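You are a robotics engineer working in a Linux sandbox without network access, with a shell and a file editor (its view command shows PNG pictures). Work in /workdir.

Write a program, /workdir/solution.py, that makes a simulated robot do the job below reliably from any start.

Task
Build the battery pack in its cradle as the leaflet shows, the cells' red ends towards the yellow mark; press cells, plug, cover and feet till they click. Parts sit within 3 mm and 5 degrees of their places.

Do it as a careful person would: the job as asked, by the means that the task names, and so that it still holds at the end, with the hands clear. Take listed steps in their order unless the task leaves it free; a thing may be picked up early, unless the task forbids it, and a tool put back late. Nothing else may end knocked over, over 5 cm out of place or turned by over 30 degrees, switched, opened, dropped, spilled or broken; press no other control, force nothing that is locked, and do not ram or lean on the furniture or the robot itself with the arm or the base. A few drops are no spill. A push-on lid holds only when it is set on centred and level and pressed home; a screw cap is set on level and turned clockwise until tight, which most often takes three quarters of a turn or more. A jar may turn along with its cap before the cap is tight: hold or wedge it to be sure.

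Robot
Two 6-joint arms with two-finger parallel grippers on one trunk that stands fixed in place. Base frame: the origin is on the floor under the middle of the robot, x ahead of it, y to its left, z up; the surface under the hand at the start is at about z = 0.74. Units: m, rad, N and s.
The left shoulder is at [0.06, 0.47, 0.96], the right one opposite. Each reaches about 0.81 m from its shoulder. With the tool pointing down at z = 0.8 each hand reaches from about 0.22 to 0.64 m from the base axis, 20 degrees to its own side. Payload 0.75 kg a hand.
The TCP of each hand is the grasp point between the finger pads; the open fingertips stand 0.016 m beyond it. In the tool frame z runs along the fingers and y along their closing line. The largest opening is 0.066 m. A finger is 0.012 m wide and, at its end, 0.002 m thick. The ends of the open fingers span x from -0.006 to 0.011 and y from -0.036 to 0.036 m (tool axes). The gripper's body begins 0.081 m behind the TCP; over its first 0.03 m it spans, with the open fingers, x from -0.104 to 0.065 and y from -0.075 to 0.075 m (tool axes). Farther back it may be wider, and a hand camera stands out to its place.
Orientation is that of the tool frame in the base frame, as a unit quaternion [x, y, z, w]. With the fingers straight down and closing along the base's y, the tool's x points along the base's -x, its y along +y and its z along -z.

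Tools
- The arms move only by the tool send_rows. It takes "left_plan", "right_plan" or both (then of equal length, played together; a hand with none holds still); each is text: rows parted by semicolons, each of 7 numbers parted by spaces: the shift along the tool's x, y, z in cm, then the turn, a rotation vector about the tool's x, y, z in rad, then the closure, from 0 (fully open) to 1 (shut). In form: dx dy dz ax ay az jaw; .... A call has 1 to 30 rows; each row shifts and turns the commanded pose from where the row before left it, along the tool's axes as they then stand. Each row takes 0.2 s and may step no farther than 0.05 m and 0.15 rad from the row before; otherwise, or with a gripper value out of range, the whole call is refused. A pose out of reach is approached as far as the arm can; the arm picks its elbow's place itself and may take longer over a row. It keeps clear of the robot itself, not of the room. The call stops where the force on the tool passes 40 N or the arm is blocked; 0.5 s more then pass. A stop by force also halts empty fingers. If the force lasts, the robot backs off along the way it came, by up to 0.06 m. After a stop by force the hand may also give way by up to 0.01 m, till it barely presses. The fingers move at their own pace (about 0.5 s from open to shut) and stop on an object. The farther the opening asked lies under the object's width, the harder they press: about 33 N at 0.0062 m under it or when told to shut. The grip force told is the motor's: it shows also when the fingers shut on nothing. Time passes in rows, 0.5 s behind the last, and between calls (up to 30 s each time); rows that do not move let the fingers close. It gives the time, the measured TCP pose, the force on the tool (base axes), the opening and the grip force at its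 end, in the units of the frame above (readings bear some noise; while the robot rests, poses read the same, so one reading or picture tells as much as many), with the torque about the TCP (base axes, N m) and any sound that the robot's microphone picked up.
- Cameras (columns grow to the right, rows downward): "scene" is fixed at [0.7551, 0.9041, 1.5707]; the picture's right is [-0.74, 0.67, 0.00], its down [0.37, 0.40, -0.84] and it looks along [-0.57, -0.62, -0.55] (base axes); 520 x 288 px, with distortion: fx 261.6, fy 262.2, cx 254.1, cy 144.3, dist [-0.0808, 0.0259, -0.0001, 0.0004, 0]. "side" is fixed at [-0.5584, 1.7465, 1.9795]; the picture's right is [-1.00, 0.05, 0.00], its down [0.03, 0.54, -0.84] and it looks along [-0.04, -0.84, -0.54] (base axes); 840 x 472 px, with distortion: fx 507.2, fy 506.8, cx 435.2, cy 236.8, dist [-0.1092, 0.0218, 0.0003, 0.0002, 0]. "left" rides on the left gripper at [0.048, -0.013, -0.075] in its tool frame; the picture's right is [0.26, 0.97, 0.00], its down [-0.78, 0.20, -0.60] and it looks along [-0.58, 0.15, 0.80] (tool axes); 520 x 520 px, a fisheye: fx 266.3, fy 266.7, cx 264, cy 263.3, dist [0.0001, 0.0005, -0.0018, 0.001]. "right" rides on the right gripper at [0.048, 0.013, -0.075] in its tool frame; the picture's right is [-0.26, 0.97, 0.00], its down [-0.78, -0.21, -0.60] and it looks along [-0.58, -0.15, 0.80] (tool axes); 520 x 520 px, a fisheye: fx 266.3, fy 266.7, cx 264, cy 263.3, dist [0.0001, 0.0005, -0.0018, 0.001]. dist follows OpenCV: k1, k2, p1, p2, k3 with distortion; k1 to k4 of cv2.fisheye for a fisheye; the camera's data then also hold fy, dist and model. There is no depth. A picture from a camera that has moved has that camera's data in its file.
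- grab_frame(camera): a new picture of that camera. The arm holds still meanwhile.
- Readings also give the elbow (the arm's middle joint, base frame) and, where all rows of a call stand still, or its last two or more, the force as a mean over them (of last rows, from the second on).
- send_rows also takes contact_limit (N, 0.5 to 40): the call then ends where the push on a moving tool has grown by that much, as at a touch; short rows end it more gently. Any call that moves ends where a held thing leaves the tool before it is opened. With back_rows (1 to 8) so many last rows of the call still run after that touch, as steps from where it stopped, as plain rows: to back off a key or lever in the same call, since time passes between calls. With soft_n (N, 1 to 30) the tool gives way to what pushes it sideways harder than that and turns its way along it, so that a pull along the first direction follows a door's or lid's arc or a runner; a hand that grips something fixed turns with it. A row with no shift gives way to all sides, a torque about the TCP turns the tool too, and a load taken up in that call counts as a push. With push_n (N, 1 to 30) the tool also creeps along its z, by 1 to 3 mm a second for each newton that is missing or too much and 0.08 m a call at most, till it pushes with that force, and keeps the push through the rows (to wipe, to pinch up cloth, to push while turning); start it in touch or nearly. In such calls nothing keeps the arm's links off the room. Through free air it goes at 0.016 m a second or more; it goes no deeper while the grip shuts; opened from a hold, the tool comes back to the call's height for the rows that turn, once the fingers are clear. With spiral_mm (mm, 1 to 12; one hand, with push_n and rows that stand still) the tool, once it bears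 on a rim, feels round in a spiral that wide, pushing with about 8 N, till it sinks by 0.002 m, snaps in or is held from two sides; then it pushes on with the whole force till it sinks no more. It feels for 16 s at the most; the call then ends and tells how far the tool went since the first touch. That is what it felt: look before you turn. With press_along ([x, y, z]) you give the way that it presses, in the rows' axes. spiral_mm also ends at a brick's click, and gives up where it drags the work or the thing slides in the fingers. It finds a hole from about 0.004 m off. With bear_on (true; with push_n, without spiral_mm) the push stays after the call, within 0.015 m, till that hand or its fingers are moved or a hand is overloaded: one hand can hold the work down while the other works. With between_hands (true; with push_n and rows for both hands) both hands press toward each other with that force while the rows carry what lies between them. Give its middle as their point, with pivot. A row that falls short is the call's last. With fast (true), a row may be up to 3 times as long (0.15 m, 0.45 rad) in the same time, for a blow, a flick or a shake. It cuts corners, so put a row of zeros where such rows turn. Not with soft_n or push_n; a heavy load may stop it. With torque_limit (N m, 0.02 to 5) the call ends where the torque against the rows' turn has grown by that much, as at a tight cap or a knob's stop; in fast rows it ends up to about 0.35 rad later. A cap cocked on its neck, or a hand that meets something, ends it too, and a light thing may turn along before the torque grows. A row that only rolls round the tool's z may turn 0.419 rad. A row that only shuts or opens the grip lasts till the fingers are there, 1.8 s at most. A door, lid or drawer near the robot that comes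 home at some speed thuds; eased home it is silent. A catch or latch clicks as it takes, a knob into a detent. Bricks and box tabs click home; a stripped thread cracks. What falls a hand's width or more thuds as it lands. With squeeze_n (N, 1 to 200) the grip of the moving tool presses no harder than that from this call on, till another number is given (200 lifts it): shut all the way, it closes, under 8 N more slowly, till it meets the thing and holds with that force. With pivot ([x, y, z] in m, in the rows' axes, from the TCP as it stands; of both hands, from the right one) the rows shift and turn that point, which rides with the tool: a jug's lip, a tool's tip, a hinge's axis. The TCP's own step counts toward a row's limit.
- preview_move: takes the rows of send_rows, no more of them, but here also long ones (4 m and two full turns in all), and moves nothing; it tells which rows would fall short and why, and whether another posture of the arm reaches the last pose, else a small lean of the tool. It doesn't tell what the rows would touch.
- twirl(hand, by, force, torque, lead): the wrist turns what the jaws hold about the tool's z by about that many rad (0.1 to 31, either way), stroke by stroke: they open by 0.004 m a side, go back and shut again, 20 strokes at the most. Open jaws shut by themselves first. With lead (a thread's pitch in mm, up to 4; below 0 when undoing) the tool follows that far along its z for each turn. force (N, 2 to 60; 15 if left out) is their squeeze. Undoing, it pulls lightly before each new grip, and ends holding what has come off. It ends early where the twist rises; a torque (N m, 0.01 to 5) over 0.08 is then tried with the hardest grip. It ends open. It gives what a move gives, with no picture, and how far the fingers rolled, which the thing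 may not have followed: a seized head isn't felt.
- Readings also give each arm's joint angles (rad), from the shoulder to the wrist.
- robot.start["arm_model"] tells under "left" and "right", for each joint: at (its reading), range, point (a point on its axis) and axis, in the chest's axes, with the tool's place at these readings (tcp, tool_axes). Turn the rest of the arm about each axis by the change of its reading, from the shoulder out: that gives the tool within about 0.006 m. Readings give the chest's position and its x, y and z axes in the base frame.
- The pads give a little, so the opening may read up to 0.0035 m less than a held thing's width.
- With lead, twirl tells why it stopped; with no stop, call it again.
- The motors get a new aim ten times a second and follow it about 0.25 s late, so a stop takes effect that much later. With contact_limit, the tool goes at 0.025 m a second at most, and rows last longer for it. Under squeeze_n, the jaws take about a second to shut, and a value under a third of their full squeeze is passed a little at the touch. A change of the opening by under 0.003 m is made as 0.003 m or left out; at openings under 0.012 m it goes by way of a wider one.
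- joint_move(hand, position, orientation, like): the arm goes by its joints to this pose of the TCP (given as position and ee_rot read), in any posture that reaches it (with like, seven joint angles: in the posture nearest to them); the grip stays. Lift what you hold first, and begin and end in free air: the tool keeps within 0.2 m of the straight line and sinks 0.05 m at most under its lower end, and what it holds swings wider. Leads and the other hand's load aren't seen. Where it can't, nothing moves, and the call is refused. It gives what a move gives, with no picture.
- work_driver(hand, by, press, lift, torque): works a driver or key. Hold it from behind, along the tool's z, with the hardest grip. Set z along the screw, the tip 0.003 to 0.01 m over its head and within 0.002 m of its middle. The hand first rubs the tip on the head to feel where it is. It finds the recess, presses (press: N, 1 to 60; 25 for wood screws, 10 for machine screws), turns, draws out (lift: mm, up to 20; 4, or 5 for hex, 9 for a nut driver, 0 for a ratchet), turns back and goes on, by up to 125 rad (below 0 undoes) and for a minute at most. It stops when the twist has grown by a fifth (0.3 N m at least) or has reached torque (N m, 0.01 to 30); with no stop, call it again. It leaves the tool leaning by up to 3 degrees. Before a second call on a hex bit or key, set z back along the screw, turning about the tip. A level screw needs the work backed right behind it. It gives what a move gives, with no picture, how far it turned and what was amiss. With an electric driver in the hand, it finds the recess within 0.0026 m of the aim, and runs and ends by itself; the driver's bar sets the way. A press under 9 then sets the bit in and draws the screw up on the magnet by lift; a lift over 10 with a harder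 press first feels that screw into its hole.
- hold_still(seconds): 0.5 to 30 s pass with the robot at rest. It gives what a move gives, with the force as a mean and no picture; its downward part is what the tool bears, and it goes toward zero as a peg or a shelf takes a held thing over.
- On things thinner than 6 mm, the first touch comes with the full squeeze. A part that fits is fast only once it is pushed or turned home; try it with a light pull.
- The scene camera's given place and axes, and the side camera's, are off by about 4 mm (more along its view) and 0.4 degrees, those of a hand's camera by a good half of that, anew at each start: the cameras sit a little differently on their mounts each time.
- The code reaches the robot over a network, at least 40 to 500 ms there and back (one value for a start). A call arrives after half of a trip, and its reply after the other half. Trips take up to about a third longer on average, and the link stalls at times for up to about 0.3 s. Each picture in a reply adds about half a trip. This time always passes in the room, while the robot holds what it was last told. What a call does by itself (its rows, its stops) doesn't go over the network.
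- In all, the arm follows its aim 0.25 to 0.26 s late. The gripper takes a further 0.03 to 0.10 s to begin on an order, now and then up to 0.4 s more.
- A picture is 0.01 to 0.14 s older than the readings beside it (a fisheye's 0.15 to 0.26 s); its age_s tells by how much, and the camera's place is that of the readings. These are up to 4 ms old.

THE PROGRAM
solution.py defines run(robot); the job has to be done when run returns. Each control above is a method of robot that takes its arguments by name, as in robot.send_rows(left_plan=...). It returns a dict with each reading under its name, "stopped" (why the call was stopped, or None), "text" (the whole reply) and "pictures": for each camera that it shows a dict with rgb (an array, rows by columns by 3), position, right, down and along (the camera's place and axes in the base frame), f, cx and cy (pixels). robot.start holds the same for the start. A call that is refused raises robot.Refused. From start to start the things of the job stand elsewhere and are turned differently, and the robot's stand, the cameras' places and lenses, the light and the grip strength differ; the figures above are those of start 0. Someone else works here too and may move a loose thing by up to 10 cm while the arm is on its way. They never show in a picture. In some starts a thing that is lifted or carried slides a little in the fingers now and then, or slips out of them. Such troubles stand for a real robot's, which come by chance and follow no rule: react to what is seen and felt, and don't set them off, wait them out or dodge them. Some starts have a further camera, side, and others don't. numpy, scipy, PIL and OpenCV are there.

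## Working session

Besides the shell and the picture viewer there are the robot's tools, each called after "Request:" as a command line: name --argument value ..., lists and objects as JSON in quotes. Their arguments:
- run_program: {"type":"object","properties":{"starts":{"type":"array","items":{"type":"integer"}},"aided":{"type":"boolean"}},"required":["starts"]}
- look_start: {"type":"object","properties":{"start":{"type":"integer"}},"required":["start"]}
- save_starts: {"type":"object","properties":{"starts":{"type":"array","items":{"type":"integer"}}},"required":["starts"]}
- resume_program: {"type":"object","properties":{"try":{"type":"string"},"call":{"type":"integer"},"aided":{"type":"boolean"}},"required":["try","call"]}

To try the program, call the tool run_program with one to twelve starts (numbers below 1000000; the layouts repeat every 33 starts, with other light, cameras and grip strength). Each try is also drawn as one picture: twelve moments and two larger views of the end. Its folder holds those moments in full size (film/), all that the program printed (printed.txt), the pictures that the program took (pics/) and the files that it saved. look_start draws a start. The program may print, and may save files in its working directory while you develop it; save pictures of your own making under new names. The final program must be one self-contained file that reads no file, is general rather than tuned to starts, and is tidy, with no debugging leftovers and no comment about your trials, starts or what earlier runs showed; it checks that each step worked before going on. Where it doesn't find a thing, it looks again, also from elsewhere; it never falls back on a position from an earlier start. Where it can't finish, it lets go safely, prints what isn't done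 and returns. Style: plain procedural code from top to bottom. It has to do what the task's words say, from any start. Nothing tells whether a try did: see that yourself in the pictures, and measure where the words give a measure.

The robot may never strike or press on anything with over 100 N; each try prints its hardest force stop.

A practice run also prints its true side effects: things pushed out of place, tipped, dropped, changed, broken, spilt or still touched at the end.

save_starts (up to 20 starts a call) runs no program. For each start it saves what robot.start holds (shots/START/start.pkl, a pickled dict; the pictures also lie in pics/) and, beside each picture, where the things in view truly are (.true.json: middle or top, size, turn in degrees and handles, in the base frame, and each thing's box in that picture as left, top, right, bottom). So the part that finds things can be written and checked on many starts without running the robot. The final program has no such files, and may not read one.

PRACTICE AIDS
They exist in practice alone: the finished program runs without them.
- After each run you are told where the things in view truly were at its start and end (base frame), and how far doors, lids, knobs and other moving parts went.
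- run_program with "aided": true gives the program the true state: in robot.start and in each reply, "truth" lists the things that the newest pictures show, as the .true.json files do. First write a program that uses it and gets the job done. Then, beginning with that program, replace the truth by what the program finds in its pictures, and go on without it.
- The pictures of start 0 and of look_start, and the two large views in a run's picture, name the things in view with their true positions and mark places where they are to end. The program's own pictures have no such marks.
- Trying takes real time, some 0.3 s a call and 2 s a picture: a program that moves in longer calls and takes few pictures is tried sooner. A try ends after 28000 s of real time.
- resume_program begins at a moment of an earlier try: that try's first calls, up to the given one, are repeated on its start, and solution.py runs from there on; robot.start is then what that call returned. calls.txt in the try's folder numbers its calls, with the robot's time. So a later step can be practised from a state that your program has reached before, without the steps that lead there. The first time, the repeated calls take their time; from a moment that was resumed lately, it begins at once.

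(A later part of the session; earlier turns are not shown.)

```bash
cd /workdir && cat > tstat_press2.py <<'EOF'
import glob, re
for f in sorted(glob.glob('runs/04[1-4]_start*/notes.txt') + glob.glob('runs/03[459]_start*/notes.txt')):
    kind = None; follow = 0; out = []
    for line in open(f):
        m = re.search(r'\] PLAN (\w+)', line)
        if m: kind = m.group(1)
        if kind == 'cell' and 'LOWER True clicks 0' in line and not follow:
            follow = 1; out = []; continue
        if follow:
            body = line.split(']', 1)[1].strip()
            if body.startswith(('offset', 'TIPS', 'PUT', 'SURVEY', 'LOWER', 'TAKE')): out.append(' '.join(body.split()[:(8 if body.startswith('offset') else 4 if body.startswith('LOWER') else 3 if body.startswith('PUT') else 2)]))
            if 'PUT cell True' in line:
                print(f.split('/')[1], ' | '.join(out)[:330]); follow = 0
EOF
timeout 100 python3 tstat_press2.py
```

```text
035_start147 offset [ 2.7 -0.9 -0.6 -0. -0.4 -1.4] | TIPS False | PUT cell False | TAKE True | LOWER True clicks 1 | PUT cell True
035_start152 offset [-0.7 -0.1 4.5 -0.1 0.7 1.3] 46 | TIPS False | PUT cell False | TAKE True | LOWER True clicks 1 | PUT cell True
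035_start165 offset [ 0.8 -0.5 7.2 0.1 5.8 -0.9] | PUT cell False | TAKE True | LOWER True clicks 1 | PUT cell True
035_start166 offset [ 1.7 -0.5 8.1 0. 4.8 -0.1] | PUT cell False | SURVEY 1116112 | TAKE False | TAKE True | LOWER True clicks 1 | PUT cell True
039_start168 offset [-0.2 -0. 4.6 -0. -1.7 -0.5] 85 | TIPS True | PUT cell True
041_start176 offset [-0.3 -0.1 7.6 -0. 1.2 0.1] 76 | PUT cell False | TAKE True | LOWER True clicks 1 | SURVEY 1116112 | PUT cell True
041_start180 offset [ 0.2 0.3 4.7 -0. -1.4 2.7] | TIPS True | PUT cell True
042_start173 offset [ 1.8 -0.6 8.1 -0. 5.7 0.4] | PUT cell False | TAKE True | LOWER True clicks 0 | offset [ 0.2 -1. 8.9 -0.1 -1.4 -1.2] | SURVEY 1116112 | PUT cell False | TAKE True | LOWER False clicks 0 | LOWER False clicks 0 | LOWER False clicks 0 | LOWER False clicks 0 | SURVEY 1116112out | PUT cell False | TAKE True | LOWER False clic
043_start202 offset [-0.4 -0.3 6.4 0. 2.2 -0.5] 72 | TIPS False | PUT cell False | TAKE True | LOWER True clicks 1 | PUT cell True
043_start206 offset [0.5 0.3 6.6 0. 1.4 0.6] 68 | PUT cell False | TAKE True | LOWER True clicks 1 | PUT cell True
043_start209 offset [ 0.4 -0.8 4.7 -0. -1.2 0.9] | TIPS True | PUT cell True
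044_start213 offset [ 1.3 -0.2 6.9 -0. 5.1 -0.5] | PUT cell False | TAKE True | LOWER True clicks 1 | SURVEY 1116112out | PUT cell True
044_start214 offset [ 2.1 -0.1 5.7 -0. -2.5 -0.7] | TIPS True | PUT cell True
```

```bash
cd /workdir && cat src/d_calib.py src/c_shapes.py
```

```text
# ---------------------------------------------------------------- calibration

LANDMARKS = {'holder': TABLE, 'shell': TABLE, 'cover': TABLE, 'cradle': CRADLE_TOP}  # with the height of each


def fit_mount(picture):
    """Measures how the camera sits on the hand from the open fingers' silhouettes."""
    hand = picture['hand']
    mirror = np.array([1, -SIDE[hand], 1])
    outline = np.vstack([edge(a * mirror, b * mirror, out * mirror, DARK, 2, 0.5) for a, b, out in FINGER_EDGES])
    whole = dict(picture, free=np.ones_like(picture['free']))
    camera = eye(picture)
    result = fit([whole], lambda viewer: outline, camera @ inv(mount(hand)), [0.003] * 3 + [0.004] * 3,
                 radii=(14, 9, 5, 3, 2, 2))
    if result['share'] > 0.5:
        note = inv(camera) @ result['pose'], loosened(result['info'], 0.2 * MM, 0.1 * DEG)
        S['sightings'][hand, tuple(joints(hand, picture['tool'])), None] = note


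def loosened(info, length, angle):
    """The information that is left if a random shift and turn of that size come on top."""
    return info @ np.linalg.inv(np.eye(6) + np.diag([length ** 2] * 3 + [angle ** 2] * 3) @ info)


def carried_over(X, origin):
    """Turns a twist about origin, in base axes, into one of the pose X in its own axes."""
    R = X[:3, :3].T
    return np.block([[R, R @ np.cross(X[:3, 3] - origin, np.eye(3))], [np.zeros((3, 3)), R]])


def calibrate():
    """Joint offsets, camera mounts and the landmarks' poses that best explain all sightings."""
    marks = S['marks']
    spread = np.r_[[1 * DEG, *[0.7 * DEG] * 2, *[2.5 * DEG] * 3, *[2.2 * MM] * 3, *[0.25 * DEG] * 3] * 2,
                   [1, 1, 1 * MM, 1] * len(marks)]
    for _ in range(5):
        now = np.concatenate([S[key][hand] for hand in HANDS for key in ('offsets', 'mount')]
                             + [(0, 0, X[2, 3] - LANDMARKS[kind], 0) for kind, X in marks.items()])
        H, g = np.diag(spread ** -2.0), now / spread ** 2
        for (hand, q, kind), (seen, info) in S['sightings'].items():
            first = 12 * HANDS.index(hand)
            J = np.zeros((6, len(now)))
            frame, arm = forward(hand, q + S['offsets'][hand]) if kind else (np.eye(4), None)
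            X = marks.get(kind, np.eye(4))
            camera = frame @ mount(hand)
            J[:, first + 6:first + 12] = -carried_over(X, camera[:3, 3]) @ np.kron(np.eye(2), camera[:3, :3])
            if kind:
                J[:, first:first + 6] = -carried_over(X, frame[:3, 3]) @ arm
                J[:, 24 + 4 * list(marks).index(kind):][:, :4] = np.eye(6)[:, [0, 1, 2, 5]]
            miss = untwist(inv(camera @ seen) @ X)
            weight = info / (1 + miss @ info @ miss / 25)
            H, g = H + J.T @ weight @ J, g + J.T @ weight @ miss
        step = -np.linalg.solve(H, g)
        for first, hand in zip((0, 12), HANDS):
            S['offsets'][hand] = S['offsets'][hand] + step[first:first + 6]
            S['mount'][hand] = S['mount'][hand] + step[first + 6:first + 12]
        for kind, change in zip(marks, step[24:].reshape(-1, 4)):
            marks[kind] = marks[kind] @ lying(*change)


def note_sighting(picture, kind, result):
    """Keeps a good fit of a landmark for the calibration; tells whether it was one."""
    if result['count'] < 50 or result['share'] < (0.82 if kind == 'cradle' else 0.75):
        return False
    X, info = result['pose'], loosened(result['info'], 0.3 * MM, 0.08 * DEG) * (0.1 if kind == 'shell' else 1)
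    mark = S['marks'].setdefault(kind, lying(*X[:2, 3], LANDMARKS[kind], yaw_of(X)))
    if mark[:3, 0] @ X[:3, 0] < 0 and kind != 'shell':
        flip = np.diag([-1, -1, 1] * 2)
        X, info = X @ pose(rz(np.pi)), flip @ info @ flip
    if np.linalg.norm(mark[:3, 3] - X[:3, 3]) > 0.08 or mark[:3, 0] @ X[:3, 0] < 0.97:
        return False
    S['sightings'][picture['hand'], tuple(joints(picture['hand'], picture['tool'])), kind] = inv(eye(picture)) @ X, info
    calibrate()
    return True


def past_cells(picture):
    """The picture without the cells, which may lie across the edges of anything."""
    cells = np.uint8(layers(picture)['green'] + layers(picture)['red'] > 0.5)
    return dict(picture, free=picture['free'] * (1 - cv2.dilate(cells, np.ones((7, 7), np.uint8))))


def search_landmark(pictures, kind):
    """Looks for the landmark anywhere in the pictures of one hand."""
    taken = [{'kind': other, 'pose': X} for other, X in S['marks'].items() if other != kind]
    for score, X in candidates(pictures, kind, BENCH_MIDDLE, BENCH_HALF, taken, 2):
        for picture in best_views(pictures, X[:3, 3], 2) if score > LEAST_SCORE[kind] else ():
            start, spread = shift(z=LANDMARKS[kind] - TABLE) @ X, [0.02, 0.02, 0.015, 4 * DEG, 4 * DEG, 10 * DEG]
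            results = [fit([past_cells(picture)], SHAPES[kind], start, spread, radii=(*wide, 7, 5, 3, 2, 2))
                       for wide in ((9,), (24, 18, 14, 10))]
            if note_sighting(picture, kind, max(results, key=lambda result: result['count'])):
                return


def track_landmarks(picture):
    """Fits the landmarks near where the calibration expects them."""
    picture = past_cells(picture)
    for kind in S['marks']:
        for doubt in (0.004, 0.01):
            start = scan(picture, SHAPES[kind], S['marks'][kind], 2 * doubt, 6 * doubt)
            if note_sighting(picture, kind, fit([picture], SHAPES[kind], start, [doubt] * 3 + [4 * doubt] * 3)):
                break


def view_pose(hand, point, distance, yaw, least_tilt=0):
    """A pose from which the camera sees the point past the fingertips, leaning no more than needed."""
    outward = unit(np.r_[point[:2] - shoulder(hand)[:2], 0])
    for tilt in np.arange(least_tilt, 60, 4) * DEG:
        R = rot(np.cross(outward, [0, 0, 1]) * tilt) @ rz(yaw) @ DOWN
        M = pose(R, point - R @ (MOUNT[hand][:3, 3] + distance * unit(np.array([-0.2, 0.05 * SIDE[hand], 1]))))
        if in_reach(hand, M):
            break
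    return M


def swoop(hand, goal):
    """Goes to the pose by way of a safe height, for use while the bench is not yet mapped."""
    high = lambda M: pulled_in(hand, shift(z=max(0.94 - M[2, 3], 0)) @ M, 0.006)
    move(hand, high(tool(hand)), high(goal), goal)


def rest_pose(hand):
    return pose(DOWN, (0.27, 0.44 * SIDE[hand], 0.98))


def overview():
    """Eight pictures that cover the bench."""
    pictures = []
    for x, left_y, right_y in ((0.36, 0.24, -0.17), (0.36, 0.02, -0.42), (0.58, 0.02, -0.40), (0.58, 0.22, -0.17)):
        move_both({hand: [view_pose(hand, np.array([x, y, TABLE]), 0.32, -0.26 * SIDE[hand])]
                   for hand, y in zip(HANDS, (left_y, right_y))})
        pictures += [look(hand) for hand in HANDS]
    return pictures


def towards_mark(pictures, X):
    """The cradle's pose with x towards the yellow mark, which a cell may hide."""
    ends = [X, X @ pose(rz(np.pi))]
    mark = plane((0.131, 0), (0.003, 0.02), 0, MM)
    maps = [evidence(pictures, apply(end, mark), ('yellow', 'green', 'red'))[0] for end in ends]
    return ends[np.argmax([(8 * one['yellow'] + one['green'] + one['red']).mean() for one in maps])]


def find_cradle(pictures):
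    """Calibrates both arms on the big things and finds the cradle; tells whether that has worked."""
    for picture in pictures[:6]:
        fit_mount(picture)
    calibrate()
    for kind in LANDMARKS:
        for hand in HANDS:
            search_landmark([picture for picture in pictures if picture['hand'] == hand], kind)
    for hand, y in (('left', 0.0), ('right', 0.0), ('left', 0.15), ('right', -0.15)):
        if 'cradle' not in S['marks'] or not any(one[0] == hand and one[2] for one in S['sightings']):
            swoop(OTHER[hand], rest_pose(OTHER[hand]))
            swoop(hand, view_pose(hand, np.array([0.47, y, TABLE]), 0.32, -1.2 * SIDE[hand]))
            picture = look(hand)
            for kind in LANDMARKS:
                search_landmark([picture], kind)
    if 'cradle' not in S['marks']:
        return False
    for picture in pictures:
        track_landmarks(picture)
    close = []
    for hand in HANDS:  # near views, with the wrist turned both ways
        swoop(OTHER[hand], rest_pose(OTHER[hand]))
        for yaw, tilt in ((-90, 24), (90, 12)):
            point = S['marks']['cradle'][:3, 3] + [0, 0.04 * SIDE[hand], 0]
            swoop(hand, view_pose(hand, point, 0.21, (yaw - 25) * SIDE[hand] * DEG, tilt))
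            close.append(look(hand))
            track_landmarks(close[-1])
    S['cradle'] = towards_mark(pictures + close, S['marks']['cradle'])
    return True


# ---------------------------------------------------------------- the things' shapes (mm)
# Each thing has x along its length and z up, from the middle of its underside. The shell's x points to its
# tongue, the cradle's to its mark. Cell and plug are taken from their centres: a cell's x points to its
# red end, the plug's to its comb.

# The silhouettes of the open fingers in the tool frame: ends of each edge and the way out of it.
FINGER_EDGES = [((7.5, 32.8, 16.7), (0.6, 32.4, 15.2), (0, 0, 1)), ((7.5, -33.3, 16.7), (0.6, -32.6, 15.3), (0, 0, 1)),
                ((-1.05, 32.25, 12.01), (-16.46, 36.15, -41.5), (-1, -1, 0)),
                ((-1.45, -32.28, 12.11), (-17.68, -35.61, -41.22), (-1, 1, 0)),
                ((8.62, 34.4, 14.78), (11.53, 62.45, -21.17), (1, 1, 0.5)),
                ((8.44, -34.94, 14.76), (12.53, -63.35, -20.83), (1, -1, 0.5))]
CRADLE_TOP = TABLE + 6 * MM
# The plate's ends are left out in the middle, where the end stops could be taken for them.
PLATE_EDGES = np.vstack([*(edge((-137, 39.9 * s, 0), (137, 39.9 * s, 0), (0, s, 0), BRIGHT, 4, 5) for s in (1, -1)),
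                         *(edge((137 * e, 21 * s, 0), (137 * e, 37 * s, 0), (e, 0, 0), BRIGHT, 2)
                           for s in (1, -1) for e in (1, -1))])
MARK_EDGES = np.vstack([edge((135.6, -22, 0), (135.6, 22, 0), (1, 0, 0), YELLOW),
                        *(edge((128, 21.8 * s, 0), (135.6, 21.8 * s, 0), (0, s, 0), YELLOW, 2) for s in (1, -1))])
TONGUE_EDGES = np.vstack([edge((126.7, -27, 3.7), (126.7, 27, 3.7), (1, 0, 0), YELLOW, 2),
                          *(edge((111, 27.1 * s, 3.7), (126.7, 27.1 * s, 3.7), (0, s, 0), YELLOW, 2) for s in (1, -1))])
DIVIDERS = [(np.eye(4), MM * np.array([x - 1.5, y, 0]), MM * np.array([x + 1.5, y + 19, 17.5]))
            for x in (-105, -35, 35, 105) for y in (-24, 5)]
X_FOR_Z = [2, 1, 0, 5, 4, 3, 8, 7, 6, 9, 10, 11]  # the columns of an outline, with x and z swapped


def plate_shape(viewer):
    return PLATE_EDGES


def cradle_shape(viewer):
    return np.vstack([PLATE_EDGES, MARK_EDGES])


def holder_shape(viewer):
    return rectangle(-121.8, 121.8, -45.9, 45.9, 3, BLUE, 5, 4)


def shell_shape(viewer):
    """The silhouette and, till the cover is on, the tongue and the metal contacts that face the viewer."""
    if known('cover', True):
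        return box_outline((-110, -29, 0), (110, 29, 24.2), viewer, DARK, 2)
    body = box_outline((-110, -28.9, 0), (110, 28.9, 7), viewer, DARK)
    edges = [body[body[:, 0] < 0.1095], TONGUE_EDGES]
    for x, facing in [(bay + 33.1 * end, -end) for bay in (-70, 0, 70) for end in (1, -1)]:
        if (viewer[0] - x * MM) * facing > 0.3 * viewer[2]:
            edges += [rectangle(7.4, 15, y - 3.65, y + 3.65, x, BRIGHT, 1.7)[:, X_FOR_Z] for y in (14.5, -14.5)]
    edges = np.vstack(edges)
    return edges[~hidden(edges[:, :3], viewer, DIVIDERS)]


def box_shape(low, high, colour, step):
    return lambda viewer: box_outline(low, high, viewer, colour, step)


def foot_shape(viewer):
    """The top, which is lighter than the sides and than the shade around them."""
    return rectangle(-11.5, 11.5, -6.6, 6.6, 12, BRIGHT, 1.2)


def held_foot_shape(X):
    """The silhouette of a foot near X, which is darker than the bench behind it, but lighter than the cover."""
    def shape(viewer):
        edges = box_outline(*FOOT_BOX, viewer, DARK, 1.2)
        beyond = apply(X, viewer + 3 * (edges[:, :3] - viewer))
        edges[hidden(beyond, apply(X, viewer), [bulk(cover) for cover in known('cover')]), 9:] = BRIGHT
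        return edges
    return shape


def arc(x, first, last, outward, colour):
    angle = np.linspace(first, last, 11)[1:-1]
    c, s, none = np.cos(angle), np.sin(angle), 0 * angle
    places = np.c_[none + x, 8.9 * c, 8.9 * s] * MM
    return np.c_[places, none, -s, c, none + outward, none, none, np.tile(colour, (9, 1))]


def cell_shape(viewer):
    middle = np.arctan2(viewer[2], viewer[1])
    half = np.arccos(min(8.9 * MM / np.hypot(viewer[1], viewer[2]), 0.9))
    near, far = (middle - 0.85 * half, middle + 0.85 * half), (middle + half, middle + 2 * np.pi - half)
    edges = [arc(21.7, *near, -1, (RED - GREEN) / 2), arc(31.4, *(far if viewer[0] > 0.032 else near), 1, RED),
             arc(-32.2, *(far if viewer[0] < -0.032 else near), -1, GREEN)]
    for angle in (middle - half, middle + half):
        out = np.array([0, np.cos(angle), np.sin(angle)])
        edges += [edge(out * 8.9 + [a, 0, 0], out * 8.9 + [b, 0, 0], out, colour, 2)
                  for a, b, colour in ((-32, 20, GREEN), (23, 30, RED))]
    return np.vstack(edges)


BOARD_BOX = (-61.6, -0.9, 0.5), (61.6, 0.9, 18)
PLUG_BOX = (-8, -19.9, -9.9), (8, 19.9, 9.9)
FOOT_BOX = (-11.8, -6.9, 0.7), (11.8, 6.9, 11.4)  # within its bevels
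SHAPES = {'cradle': plate_shape, 'holder': holder_shape, 'shell': shell_shape, 'foot': foot_shape, 'cell': cell_shape,
          'cover': box_shape((-110, -29, 0), (110, 29, 16.2), DARK, 3), 'board': box_shape(*BOARD_BOX, GREEN, 2),
          'plug': box_shape(*PLUG_BOX, BRIGHT, 1.5)}
# In the fingers, a thing may be seen against any ground and in any shade.
HELD_PLUG_SHAPES = [box_shape(*PLUG_BOX, colour, 1.5) for colour in (YELLOW, BRIGHT)]
SHADED_SHAPES = {'board': [box_shape(*BOARD_BOX, EITHER, 2)], 'plug': [box_shape(*PLUG_BOX, EITHER, 1.5)]}


def mirrored(*boxes):
    """The boxes (x0, x1, y0, y1, z0, z1) and their images on the other sides of both middle lines."""
    return [(*sorted([sx * b[0], sx * b[1]]), *sorted([sy * b[2], sy * b[3]]), *b[4:])
            for b in boxes for sx in (1, -1) for sy in (1, -1)]


# What each thing takes up; the first box is its bulk, which hides what lies behind it.
SOLIDS = {
    'cradle': [(-137, 137, -40, 40, -6, 0)] + mirrored((96, 114, 30, 37, 0, 8), (119, 126, 0, 18, 0, 8)),
    'holder': [(-122, 122, -46, 46, 0, 4)] + mirrored((0, 108, 21, 28, 0, 10), (47, 56, 34, 44, 0, 10)),
    'shell': [(-110, 128, -29, 29, 0, 3)] + mirrored(
        (0, 110, 25, 29, 0, 9), (33, 37, 5, 24, 0, 18), (103, 107, 5, 24, 0, 18), (53, 66, 0, 5, 0, 14),
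        *((x - 4, x + 4, y - 1, y + 1, 0, 13) for x in (24, 46, 94) for y in (4, 24.5))),
    'cover': [(-110, 110, -29, 29, 0, 16)] + mirrored((63.5, 92.5, 0, 9.5, 0, 21)),
    'board': [(-62, 62, -1, 1, 0, 18)],
    'plug': [(-8, 8, -20, 20, -10, 10)],
    'foot': [(-12, 12, -7, 7, 0, 12)],
    'foot on cover': [(-12, 12, -7, 7, 0, 12)],
    'red end': [(23, 31, -6, 6, -6, 6)],
    'cell': [(-32, 32, -6.8, 6.8, -6.8, 6.8)] + [
        (x, x + 22, -w, w, -h, h) for x in (-33, -11, 11) for w, h in ((9, 3.5), (3.5, 9))],
}


def corners(box):
    return MM * np.array([[x, y, z] for x in box[:2] for y in box[2:4] for z in box[4:]])


def bulk(thing, grow=0.0):
    box = np.reshape(SOLIDS[thing['kind']][0], (3, 2)) * MM
    return thing['pose'], box[:, 0] - grow, box[:, 1] + grow


def others(*but):
    """The bulks of all known things that may hide something, but for those given."""
    but += tuple(known('holder') + known('shell') + known('cover', True))
    return [bulk(thing, MM) for thing in S['things'] if not any(thing is one for one in but)]


def raised(kind, offset):
    """By how much that change of pose raises the thing's highest corner."""
    points = corners(SOLIDS[kind][0])
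    return (apply(offset, points) - points)[:, 2].max()


def covered(picture, things, grow=2.5):
    """Mask of the pixels that the things, grown by some mm, take up."""
    mask = np.zeros(picture['rgb'].shape[:2], np.uint8)
    to_camera = inv(eye(picture))
    for thing in things:
        box = np.add(SOLIDS[thing['kind']][0], np.array([-1, 1] * 3) * (grow + 1.5 * (thing['kind'] == 'cell')))
        box[5] += 5 * (thing['kind'] == 'shell')
        cuts = np.linspace(box[0], box[1], int((box[1] - box[0]) / 40) + 2)
        for piece in zip(cuts, cuts[1:]):
            at = pixels(picture, apply(to_camera @ thing['pose'], corners([*piece, *box[2:]])))
            cv2.fillConvexPoly(mask, cv2.convexHull(np.int32(np.round(at))), 1)
    return mask > 0
```

```bash
cd /workdir && cat src/e_find.py
```

```text
# ---------------------------------------------------------------- finding things

# How each kind looks from above: the height of that view, then weighted patches (mm) of the colour layers.
PATTERNS = {
    'cradle': (6, [*((name, 1, (-135, 135, -38, 38)) for name in ('cream', 'green', 'red', 'yellow')),
                   ('cream', -0.3, (-135, 135, 46, 54)), ('cream', -0.3, (-135, 135, -54, -46)),
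                   ('cream', -0.15, (143, 151, -38, 38)), ('cream', -0.15, (-151, -143, -38, 38))]),
    'holder': (4, [('blue', 1, (-120, 120, -44, 44))]),
    'shell': (5, [*((name, 0.7, (-108, 106, -27, 27)) for name in ('dark', 'green', 'red')),
                  ('yellow', 0.3, (112, 126, -25, 25)),
                  ('dark', -0.15, (-110, 110, 34, 42)), ('dark', -0.15, (-110, 110, -42, -34))]),
    'cover': (10, [('dark', 1, (-108, 108, -27, 27)),
                   ('dark', -0.2, (-110, 110, 38, 46)), ('dark', -0.2, (-110, 110, -46, -38)),
                   *((name, weight, (x, x + 12, -27, 27))
                     for name, weight in (('dark', -0.15), ('yellow', -0.5)) for x in (114, -126))]),
    'cell': (10, [('green', 0.55, (-30, 19, -6, 6)), ('red', 0.45, (23, 31, -6, 6))]),
    'plug': (15, [('cream', 0.8, (-8, 8, -18, 18)), ('gold', 0.5, (-8, 8, -18, 18)),
                  ('cream', -0.25, (-26, -18, -20, 20)), ('cream', -0.25, (18, 26, -20, 20)),
                  ('cream', -0.25, (-10, 10, 28, 36)), ('cream', -0.25, (-10, 10, -36, -28))]),
    'foot': (12, [('level', 4, (-10, 10, -5, 5)),
                  ('level', -1.2, (-12, 12, 8, 11)), ('level', -1.2, (-12, 12, -11, -8)),
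                  ('level', -0.8, (13, 16, -7, 7)), ('level', -0.8, (-16, -13, -7, 7)),
                  ('plain', 1, (-10, 10, -5, 5)), ('strange', -4, (-35, 35, -30, 30))]),
    'foot on cover': (12, [('plain', 1, (-10, 10, -5, 5)),
                           ('dark', 0.25, (-12, 12, 9, 13)), ('dark', 0.25, (-12, 12, -13, -9)),
                           ('dark', 0.25, (14, 18, -7, 7)), ('dark', 0.25, (-18, -14, -7, 7))]),
}
GRID = 2 * MM
BENCH_MIDDLE, BENCH_HALF = (0.5, -0.1), (0.32, 0.6)


def paint(image, places, points, value):
    """Fills the hull of the points in an image that lies on the grid of places."""
    step = places[0, 1, 0] - places[0, 0, 0]
    hull = cv2.convexHull(np.int32(np.round((points[:, :2] - places[0, 0, :2]) / step * 16)))
    cv2.fillConvexPoly(image, hull, value, cv2.LINE_8, 4)


def candidates(pictures, kind, middle, half, taken, count, level=TABLE):
    """The best places for a thing of that kind, apart from the things taken: (score, pose) each."""
    height, patches = PATTERNS[kind]
    places = plane(middle, half, level + height * MM, GRID)
    names = sorted({name for name, _, _ in patches})
    maps, seen = evidence(pictures, places, names, taken)
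    stack = np.dstack([maps[name] for name in names])
    size = int(max(np.hypot(max(np.abs(box[:2])), max(np.abs(box[2:]))) for _, _, box in patches) * MM / GRID) + 1
    stack = cv2.copyMakeBorder(stack, size, size, size, size, cv2.BORDER_CONSTANT)
    u, v = np.meshgrid(*[np.arange(-size, size + 1) * GRID / MM] * 2)
    best, angles = np.full(seen.shape, -9.0), np.zeros(seen.shape)
    for angle in np.arange(0, 360 if kind in ('shell', 'cell') else 180, 4 if size > 25 else 7.5) * DEG:
        x, y = u * np.cos(angle) + v * np.sin(angle), v * np.cos(angle) - u * np.sin(angle)
        kernel = np.zeros(u.shape + (len(names),), np.float32)
        for name, weight, (x0, x1, y0, y1) in patches:
            inside = np.clip(np.minimum.reduce([x - x0, x1 - x, y - y0, y1 - y]) * MM / GRID + 0.5, 0, 1)
            kernel[..., names.index(name)] += weight * inside / inside.sum()
        score = cv2.matchTemplate(stack, kernel, cv2.TM_CCORR)
        angles[score > best] = angle
        best = np.maximum(best, score)
    found = []
    for _ in range(count):
        at = np.unravel_index(best.argmax(), best.shape)
        X = lying(*places[at][:2], level, angles[at])
        found.append((best[at], X))
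        paint(best, places, apply(X, corners(np.add(SOLIDS[kind][0], [-5, 5] * 3))), -9)
    return found


def best_views(pictures, points, count):
    """The pictures that show the point, or all the points, from nearest."""
    points = np.atleast_2d(points)
    views = [picture for picture in pictures
             if sample(picture['free'], pixels(picture, apply(inv(eye(picture)), points))).min() > 0.99]
    return sorted(views, key=lambda picture: np.linalg.norm(eye(picture)[:3, 3] - points.mean(0)))[:count]


def upright(X):
    """A cell's pose, rolled so that its y is level."""
    y = unit(np.cross([0, 0, 1], X[:3, 0]))
    return pose(np.stack([X[:3, 0], y, np.cross(X[:3, 0], y)], 1), X[:3, 3])


def refit(pictures, kind, start, across, height, lean, boxes, radii=(7, 5, 3, 2, 2)):
    """Fits a thing that rests near start; the numbers are how far off that may be."""
    up = np.abs(start[2, :3]) > 0.7
    spread = np.r_[np.where(up, height, across), np.where(up, 12 * across, lean)]
    if kind == 'cell':
        spread[3] = 1e-5
    result = fit(pictures, SHAPES[kind], start, spread, boxes, radii, 1.2 if kind == 'foot' else 3.0)
    if kind == 'cell':
        result['pose'] = upright(result['pose'])
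    return result


def refit_askew(pictures, kind, start, boxes):
    """Fits a thing that may lie higher than start, and lean either way along its length."""
    lean = 0.25 if kind == 'cell' else 0.07
    starts = [shift(z=height) @ start @ pose(ry(turn))
              for height, turn in ((0, 0), (0.006, 0), (0.003, lean), (0.003, -lean))]
    results = [refit(pictures, kind, X, 0.004, 0.005, 0.2, boxes, (9, 7, 5, 3, 2, 2)) for X in starts]
    return max(results, key=lambda result: result['count'])


def clearly_better(usual, other):
    return other if other['count'] > 1.15 * usual['count'] + 3 else usual


def comb_score(picture, X):
    """How well the stripes that the picture shows lie where a plug at X has its comb."""
    score = 0.0
    y = np.linspace(-18.8, 18.8, 48, endpoint=False)
    lines = ([(8 * s, z, s, 0) for s in (1, -1) for z in (-7, -5, 0, 3, 6)]
             + [(x, 10 * s, 0, s) for s in (1, -1) for x in (-6, -3, 4, 6)])
    viewer = apply(inv(X), eye(picture)[:3, 3])
    for x, z, *normal in lines:
        at = pixels(picture, apply(inv(eye(picture)) @ X, np.c_[0 * y + x, y, 0 * y + z] * MM))
        if unit(viewer - [x * MM, 0, z * MM])[::2] @ normal > 0.3 and sample(picture['free'], at).min() > 0.99:
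            blue = sample(picture['smooth'], at)[:, 2]
            stripes = abs(np.mean((blue - blue.mean()) * np.exp(2j * np.pi * y / 4.7))) / (blue.mean() + 10)
            score += (stripes - 0.008) * (1 if x > 3 and z > -2 else -1)
    return score


def plug_pose(pictures, X, boxes):
    """Fits the plug, whose length lies along X's y, and tells from its comb which side is up."""
    options = []
    for turn, height in ((0, 10), (-90, 8)):
        start = lying(*X[:2, 3], X[2, 3] + height * MM, yaw_of(X)) @ pose(ry(turn * DEG))
        results = [refit([picture], 'plug', start, 0.004, 0.0012, 0.03, boxes) for picture in pictures]
        best = max(results, key=lambda result: result['count'])
        for flip in (np.eye(3), rx(np.pi), ry(np.pi), rz(np.pi)):
            score = sum(comb_score(picture, result['pose'] @ pose(flip)) + 0.25 * result['share']
                        for picture, result in zip(pictures, results))
            options.append(dict(best, pose=best['pose'] @ pose(flip), score=score))
    return max(options, key=lambda option: option['score'])


def find_board(pictures):
    """Finds the board in the clips along either edge of the holder, or else in the shell, once it has been there."""
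    starts = [holder['pose'] @ shift(0, 0.039 * side, 0.004) for holder in known('holder') for side in (1, -1)]
    results = [refit(best_views(pictures, X[:3, 3], 3), 'board', X, 0.003, 0.001, 0.02, others()) for X in starts]
    add_things('board', [(result['share'], result['pose']) for result in results if result['share'] > 0.4])
    for shell in known('shell') if missing('board') and any(map(in_the_way, lost('board'))) else ():
        X = shell['pose'] @ BOARD_SEAT
        result = refit_askew(best_views(pictures, X[:3, 3], 4), 'board', X, others())
        add_things('board', [(1, result['pose'])] if result['share'] > 0.55 else [])


def foot_score(pictures, X):
    """Near 1 if X has an even top of about the bench's grey, a little pinker, and dark sides."""
    features = []
    for picture in best_views(pictures, apply(X, corners((-9, 9, -4.5, 4.5, 12, 12))), 4):
        at = lambda points: pixels(picture, apply(inv(eye(picture)) @ X, points))
        colour = lambda points: np.log(sample(picture['smooth'], at(points)) + 4).reshape(-1, 3)
        top = colour(plane((0, 0), (0.009, 0.0045), 0.012, 1.5 * MM))
        ring = np.array([[0.028 * np.cos(a), 0.025 * np.sin(a), 0] for a in np.linspace(0, 2 * np.pi, 40)])
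        bare = sample(layers(picture)['plain'] * picture['free'], at(ring)) > 0.5
        r, g, b = top.mean(0) - np.median(colour(ring)[bare] if bare.sum() > 3 else top, 0)
        viewer = apply(inv(X), eye(picture)[:3, 3])
        sides = [colour(np.array([side])).mean() - top.mean()
                 for side in MM * np.array([(12, 0, 6), (-12, 0, 6), (0, 7, 6), (0, -7, 6)])
                 if (viewer - side)[:2] @ unit(side[:2]) > 0.25 * viewer[2]]
        features.append([((r + b) / 2 - g - 0.011) / 0.01, (r - b - 0.006) / 0.022, (g + 0.05) / 0.09,
                         max(top.mean(1).std() - 0.025, 0) / 0.015, max(max(sides, default=-0.45) + 0.45, 0) / 0.15])
    return 1 - np.square(np.median(features, 0)).sum() / 10 if features else 0


LEAST_SCORE = {'cradle': 0.45, 'holder': 0.6, 'shell': 0.75, 'cover': 0.7, 'cell': 0.62, 'plug': 0.6, 'foot': 1.0}
LARGE = ('shell', 'cover')
MAY_LIE_HIGH = (*LARGE, 'cell')
COUNT = {'holder': 1, 'shell': 1, 'cover': 1, 'cell': 6, 'board': 1, 'plug': 1, 'foot': 2}


def known(kind, placed=None):
    return [thing for thing in S['things'] if thing['kind'] == kind and placed in (None, thing['placed'])]


def missing(kind):
    return COUNT[kind] - len(known(kind))


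def lost(kind):
    """The things of that kind that are no longer seen where they were, the latest first."""
    return [thing for thing in S['former'][::-1] if thing['kind'] == kind
            and all(np.linalg.norm((thing['pose'] - one['pose'])[:3, 3]) > 0.02 for one in known(kind))]


def follow_shell():
    """Puts the things that sit in the shell where the shell is."""
    for shell in known('shell'):
        for thing in S['things']:
            if 'seat' in thing and thing is not shell:
                thing['pose'] = shell['pose'] @ thing['seat']


def seat_frame(kind):
    """The frame in which the seats for that kind are given."""
    return known('cradle' if kind == 'shell' else 'shell')[0]['pose']


def mark_placed(thing, seat):
    thing.update(seat=seat, placed=True, pose=seat_frame(thing['kind']) @ seat)
    follow_shell()


def add_things(kind, results):
    """Takes the best of the fits, each a (score, pose), for the things that are missing."""
    for _, X in sorted(results, key=lambda result: -result[0]):
        if missing(kind) and all(np.linalg.norm((X - one['pose'])[:3, 3]) > 0.012 for one in known(kind)):
            S['things'].append({'kind': kind, 'pose': X, 'placed': False})


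def find_on_bench(pictures, kind, middle, half):
    """Finds the things of that kind that lie on the bench, or not much higher."""
    flat = ('cradle', 'holder', 'shell', 'cover')
    taken = [thing for thing in S['things'] if thing['kind'] not in flat or kind in ('plug', 'foot') or
             kind != 'cell' and thing['kind'] in flat[2:]]
    taken = [thing for thing in taken if kind != 'shell' or 'seat' not in thing]
    results = []
    for score, X in candidates(pictures, kind, middle, half, taken, missing(kind) + 2 + 28 * (kind == 'foot')):
        views = best_views(pictures, X[:3, 3], 3)
        if score < LEAST_SCORE[kind] or not views:
            continue
        if kind == 'plug':
            result = plug_pose(views, X, others())
        elif kind == 'cell':
            result = refit(views, kind, X @ shift(z=0.011), 0.004, 0.004, 0.12, others())
        else:
            radii = (9, 7, 5, 3, 2, 2) if kind in flat else (4, 3, 2, 2)
            result = refit(views, kind, X, 0.005, 0.0012, 0.01, others(), radii)
        if kind in MAY_LIE_HIGH and result['share'] < 0.75:
            result = clearly_better(result, refit_askew(views, kind, result['pose'], others()))
        if kind == 'foot':
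            score = min(score - 1.7, 0) + foot_score(pictures, result['pose'])
        if result['share'] > (0.3 if kind == 'foot' else 0.4) and score > 0.5:
            results.append((score + 0.2 * result['share'], result['pose']))
    add_things(kind, results)


def find_on_top(pictures, kind, middle, half):
    """Finds the things of that kind that have come to lie on top of others."""
    red_ends = [dict(thing, kind='red end') for thing in known('cell')]
    taken = red_ends if kind == 'cell' else known('shell', False) + known('cover')
    results = []
    for level in TABLE + np.arange(8, 33, 8) * MM:
        for score, X in candidates(pictures, kind, middle, half, taken, 4 if kind == 'cell' else 1, level):
            views = best_views(pictures, X[:3, 3], 4)
            if score > LEAST_SCORE[kind] and views:
                result = refit_askew(views, kind, X @ shift(z=0.009 * (kind == 'cell')), others())
                if result['share'] > 0.55 and result['count'] > 40:
                    results.append((result['count'] * result['share'], result['pose']))
    add_things(kind, results)


def find_on_cover(pictures, cover):
    """Finds the feet that lie on the cover, in its frames or beside them."""
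    top, results = apply(cover['pose'], [0, 0, 0.0162]), []
    for score, X in candidates(pictures, 'foot on cover', top[:2], (0.12, 0.12), known('foot'), 2, top[2]):
        views = best_views(pictures, X[:3, 3], 4)
        if score > 1.65 and (np.abs(apply(inv(cover['pose']), X[:3, 3])[:2]) < (0.11, 0.029)).all():
            fits = [refit(views, 'foot', shift(z=z) @ X, 0.003, 0.001, 0.03, (), (4, 3, 2, 2)) for z in (0, 0.004)]
            results.append((score, max(fits, key=lambda result: result['count'])['pose']))
    add_things('foot', results)


def find(pictures, kind, middle, half):
    """Adds to the known things those of that kind that are missing and show in this part of the bench."""
    if kind == 'board':
        find_board(pictures)
    elif missing(kind):
        find_on_bench(pictures, kind, middle, half)
    if missing(kind) and kind in MAY_LIE_HIGH:
        find_on_top(pictures, kind, middle, half)
    for cover in known('cover', True) if missing(kind) and kind == 'foot' else ():
        find_on_cover(pictures, cover)
    follow_shell()


# ---------------------------------------------------------------- the room on the bench

MAP = plane((0.55, -0.05), (0.4, 0.7), TABLE, MM)
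COARSE = MAP[::10, ::10]
TRUNK = (0.18, 0.91)  # the robot's own trunk reaches to this x, up to this z


def open_view(picture):
    """Mask of the pixels that show bench, floor or a known thing."""
    level = cv2.GaussianBlur(np.log(picture['smooth'].mean(2) + 4), (0, 0), 1.0)
    even = np.hypot(cv2.Sobel(level, -1, 1, 0), cv2.Sobel(level, -1, 0, 1)) < 0.11
    plain = np.uint8((layers(picture)['plain'] > 0.5) & even & (picture['free'] > 0))
    labels = cv2.connectedComponents(cv2.erode(plain, np.ones((3, 3), np.uint8)), connectivity=4)[1].astype(np.float32)
    middle = plane((0.42, -0.08), (0.14, 0.45), TABLE, 0.01)
    near = np.round(pixels(picture, apply(inv(eye(picture)), middle))).astype(int)
    near = labels[near[..., 1].clip(0, len(labels) - 1), near[..., 0].clip(0, labels.shape[1] - 1)]
    names, counts = np.unique(near[near > 0], return_counts=True)
    bench = cv2.dilate(np.uint8(np.isin(labels, names[counts > 8])), np.ones((7, 7), np.uint8))
    floor = cv2.morphologyEx(np.uint8(layers(picture)['floor'] > 0.3), cv2.MORPH_OPEN, np.ones((13, 13), np.uint8))
    mask = bench | floor | covered(picture, S['things'], 10)
    return cv2.morphologyEx(mask, cv2.MORPH_CLOSE, np.ones((5, 5), np.uint8)) * picture['free']


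def map_strangers(pictures):
    """How high things that are not part of the job may stand, and where the bench is bare."""
    levels = np.arange(0, 0.27, 0.015)
    points = COARSE[None] + (levels[:, None] * [0, 0, 1])[:, None, None]
    clear, seen = np.zeros(points.shape[:3], bool), np.zeros(COARSE.shape[:2], bool)
    for picture in pictures:
        at = pixels(picture, apply(inv(eye(picture)), points))
        clear |= sample(open_view(picture), at) > 0.5
        seen |= sample(picture['free'], at[0]) > 0.99
    heights = (np.cumprod(~clear, 0).sum(0) * 0.015 * seen * (COARSE[..., 0] > 0.27)).astype(np.float32)
    depth = cv2.distanceTransform(np.uint8((heights > 0) | ~seen & (COARSE[..., 0] > 0.42)), cv2.DIST_L2, 3) * 0.01
    wide = cv2.dilate(np.uint8(depth > 0.075), cv2.getStructuringElement(cv2.MORPH_ELLIPSE, (21, 21)))
    heights = np.minimum(heights, np.where(wide, 0.015 + 1.8 * depth, 0.135))  # wide things are leaning leaflets
    heights = cv2.dilate(heights, np.ones((3, 3), np.uint8))
    maps, shown = evidence(pictures, COARSE, ['plain'], S['things'])
    bare = seen & (heights == 0) & ((maps['plain'] > 0.5) | ~shown | clear[0] & (COARSE[..., 0] > 0.42))
    for key, image in (('strangers', heights), ('bare', bare)):
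        S[key] = np.repeat(np.repeat(np.pad(image, 1, 'edge'), 10, 0), 10, 1)[15:, 15:][:MAP.shape[0], :MAP.shape[1]]


# The shell in the cradle: flat, or with a side or an end up on the stops.
SHELL_TILTS = ([np.eye(4)] + [shift(0, -0.027 * s) @ pose(rx(6 * s * DEG)) @ shift(0, 0.029 * s) for s in (1, -1)]
               + [shift(-0.11 * e) @ pose(ry(-1.6 * e * DEG)) @ shift(0.11 * e) for e in (1, -1)])


def check_shell(pictures, shell):
    """Checks from several sides whether the shell lies flat in the cradle; if it is not there, it is forgotten."""
    mark_placed(shell, SHELL_SEAT)
    X, spread = shell['pose'], [0.002, 0.002, 0.002, 0.05, 0.015, 0.012]
    views, boxes = best_views(pictures, X[:3, 3], 5), others(*known('cradle'))
    results = [fit(views, shell_shape, X @ tilt, spread, boxes, (6, 4, 3, 2, 2)) for tilt in SHELL_TILTS]
    best = max(results, key=lambda result: result['count'])
    if best['share'] < 0.5:
        S['things'] = [thing for thing in S['things'] if thing is not shell]
    elif raised('shell', inv(X) @ best['pose']) > 0.004:
        shell.update(pose=best['pose'], placed=False, checked=True)
        follow_shell()


def survey(pictures):
    """Finds all loose things anew, the shell too if it has come out of the cradle."""
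    loose = lambda thing: not thing['placed'] and 'seat' not in thing
    S['former'] = [thing for thing in S['former'] if missing(thing['kind'])] + list(filter(loose, S['things']))
    S['things'], S['doubt'] = [thing for thing in S['things'] if not loose(thing)], False
    for shell in known('shell'):
        check_shell(pictures, shell)
    for kind in COUNT:
        find(pictures, kind, BENCH_MIDDLE, BENCH_HALF)
    map_strangers(pictures)


def height_map(*but):
    """How high everything stands over the bench, but for the things given and what they hold."""
    heights = np.where(MAP[..., 0] < TRUNK[0] - 0.012, np.float32(TRUNK[1] - TABLE - 0.015), S['strangers'])
    if any(one and one['kind'] == 'shell' for one in but):
        but += tuple(thing for thing in S['things'] if 'seat' in thing)
    boxes = [apply(thing['pose'], corners(box)) for thing in S['things'] if not any(thing is one for one in but)
             for box in SOLIDS[thing['kind']]]
    own = np.zeros_like(heights)
    for points in sorted(boxes, key=lambda points: points[:, 2].max()):
        paint(own, MAP, points, points[:, 2].max() - TABLE)
    return np.maximum(heights, own)
```

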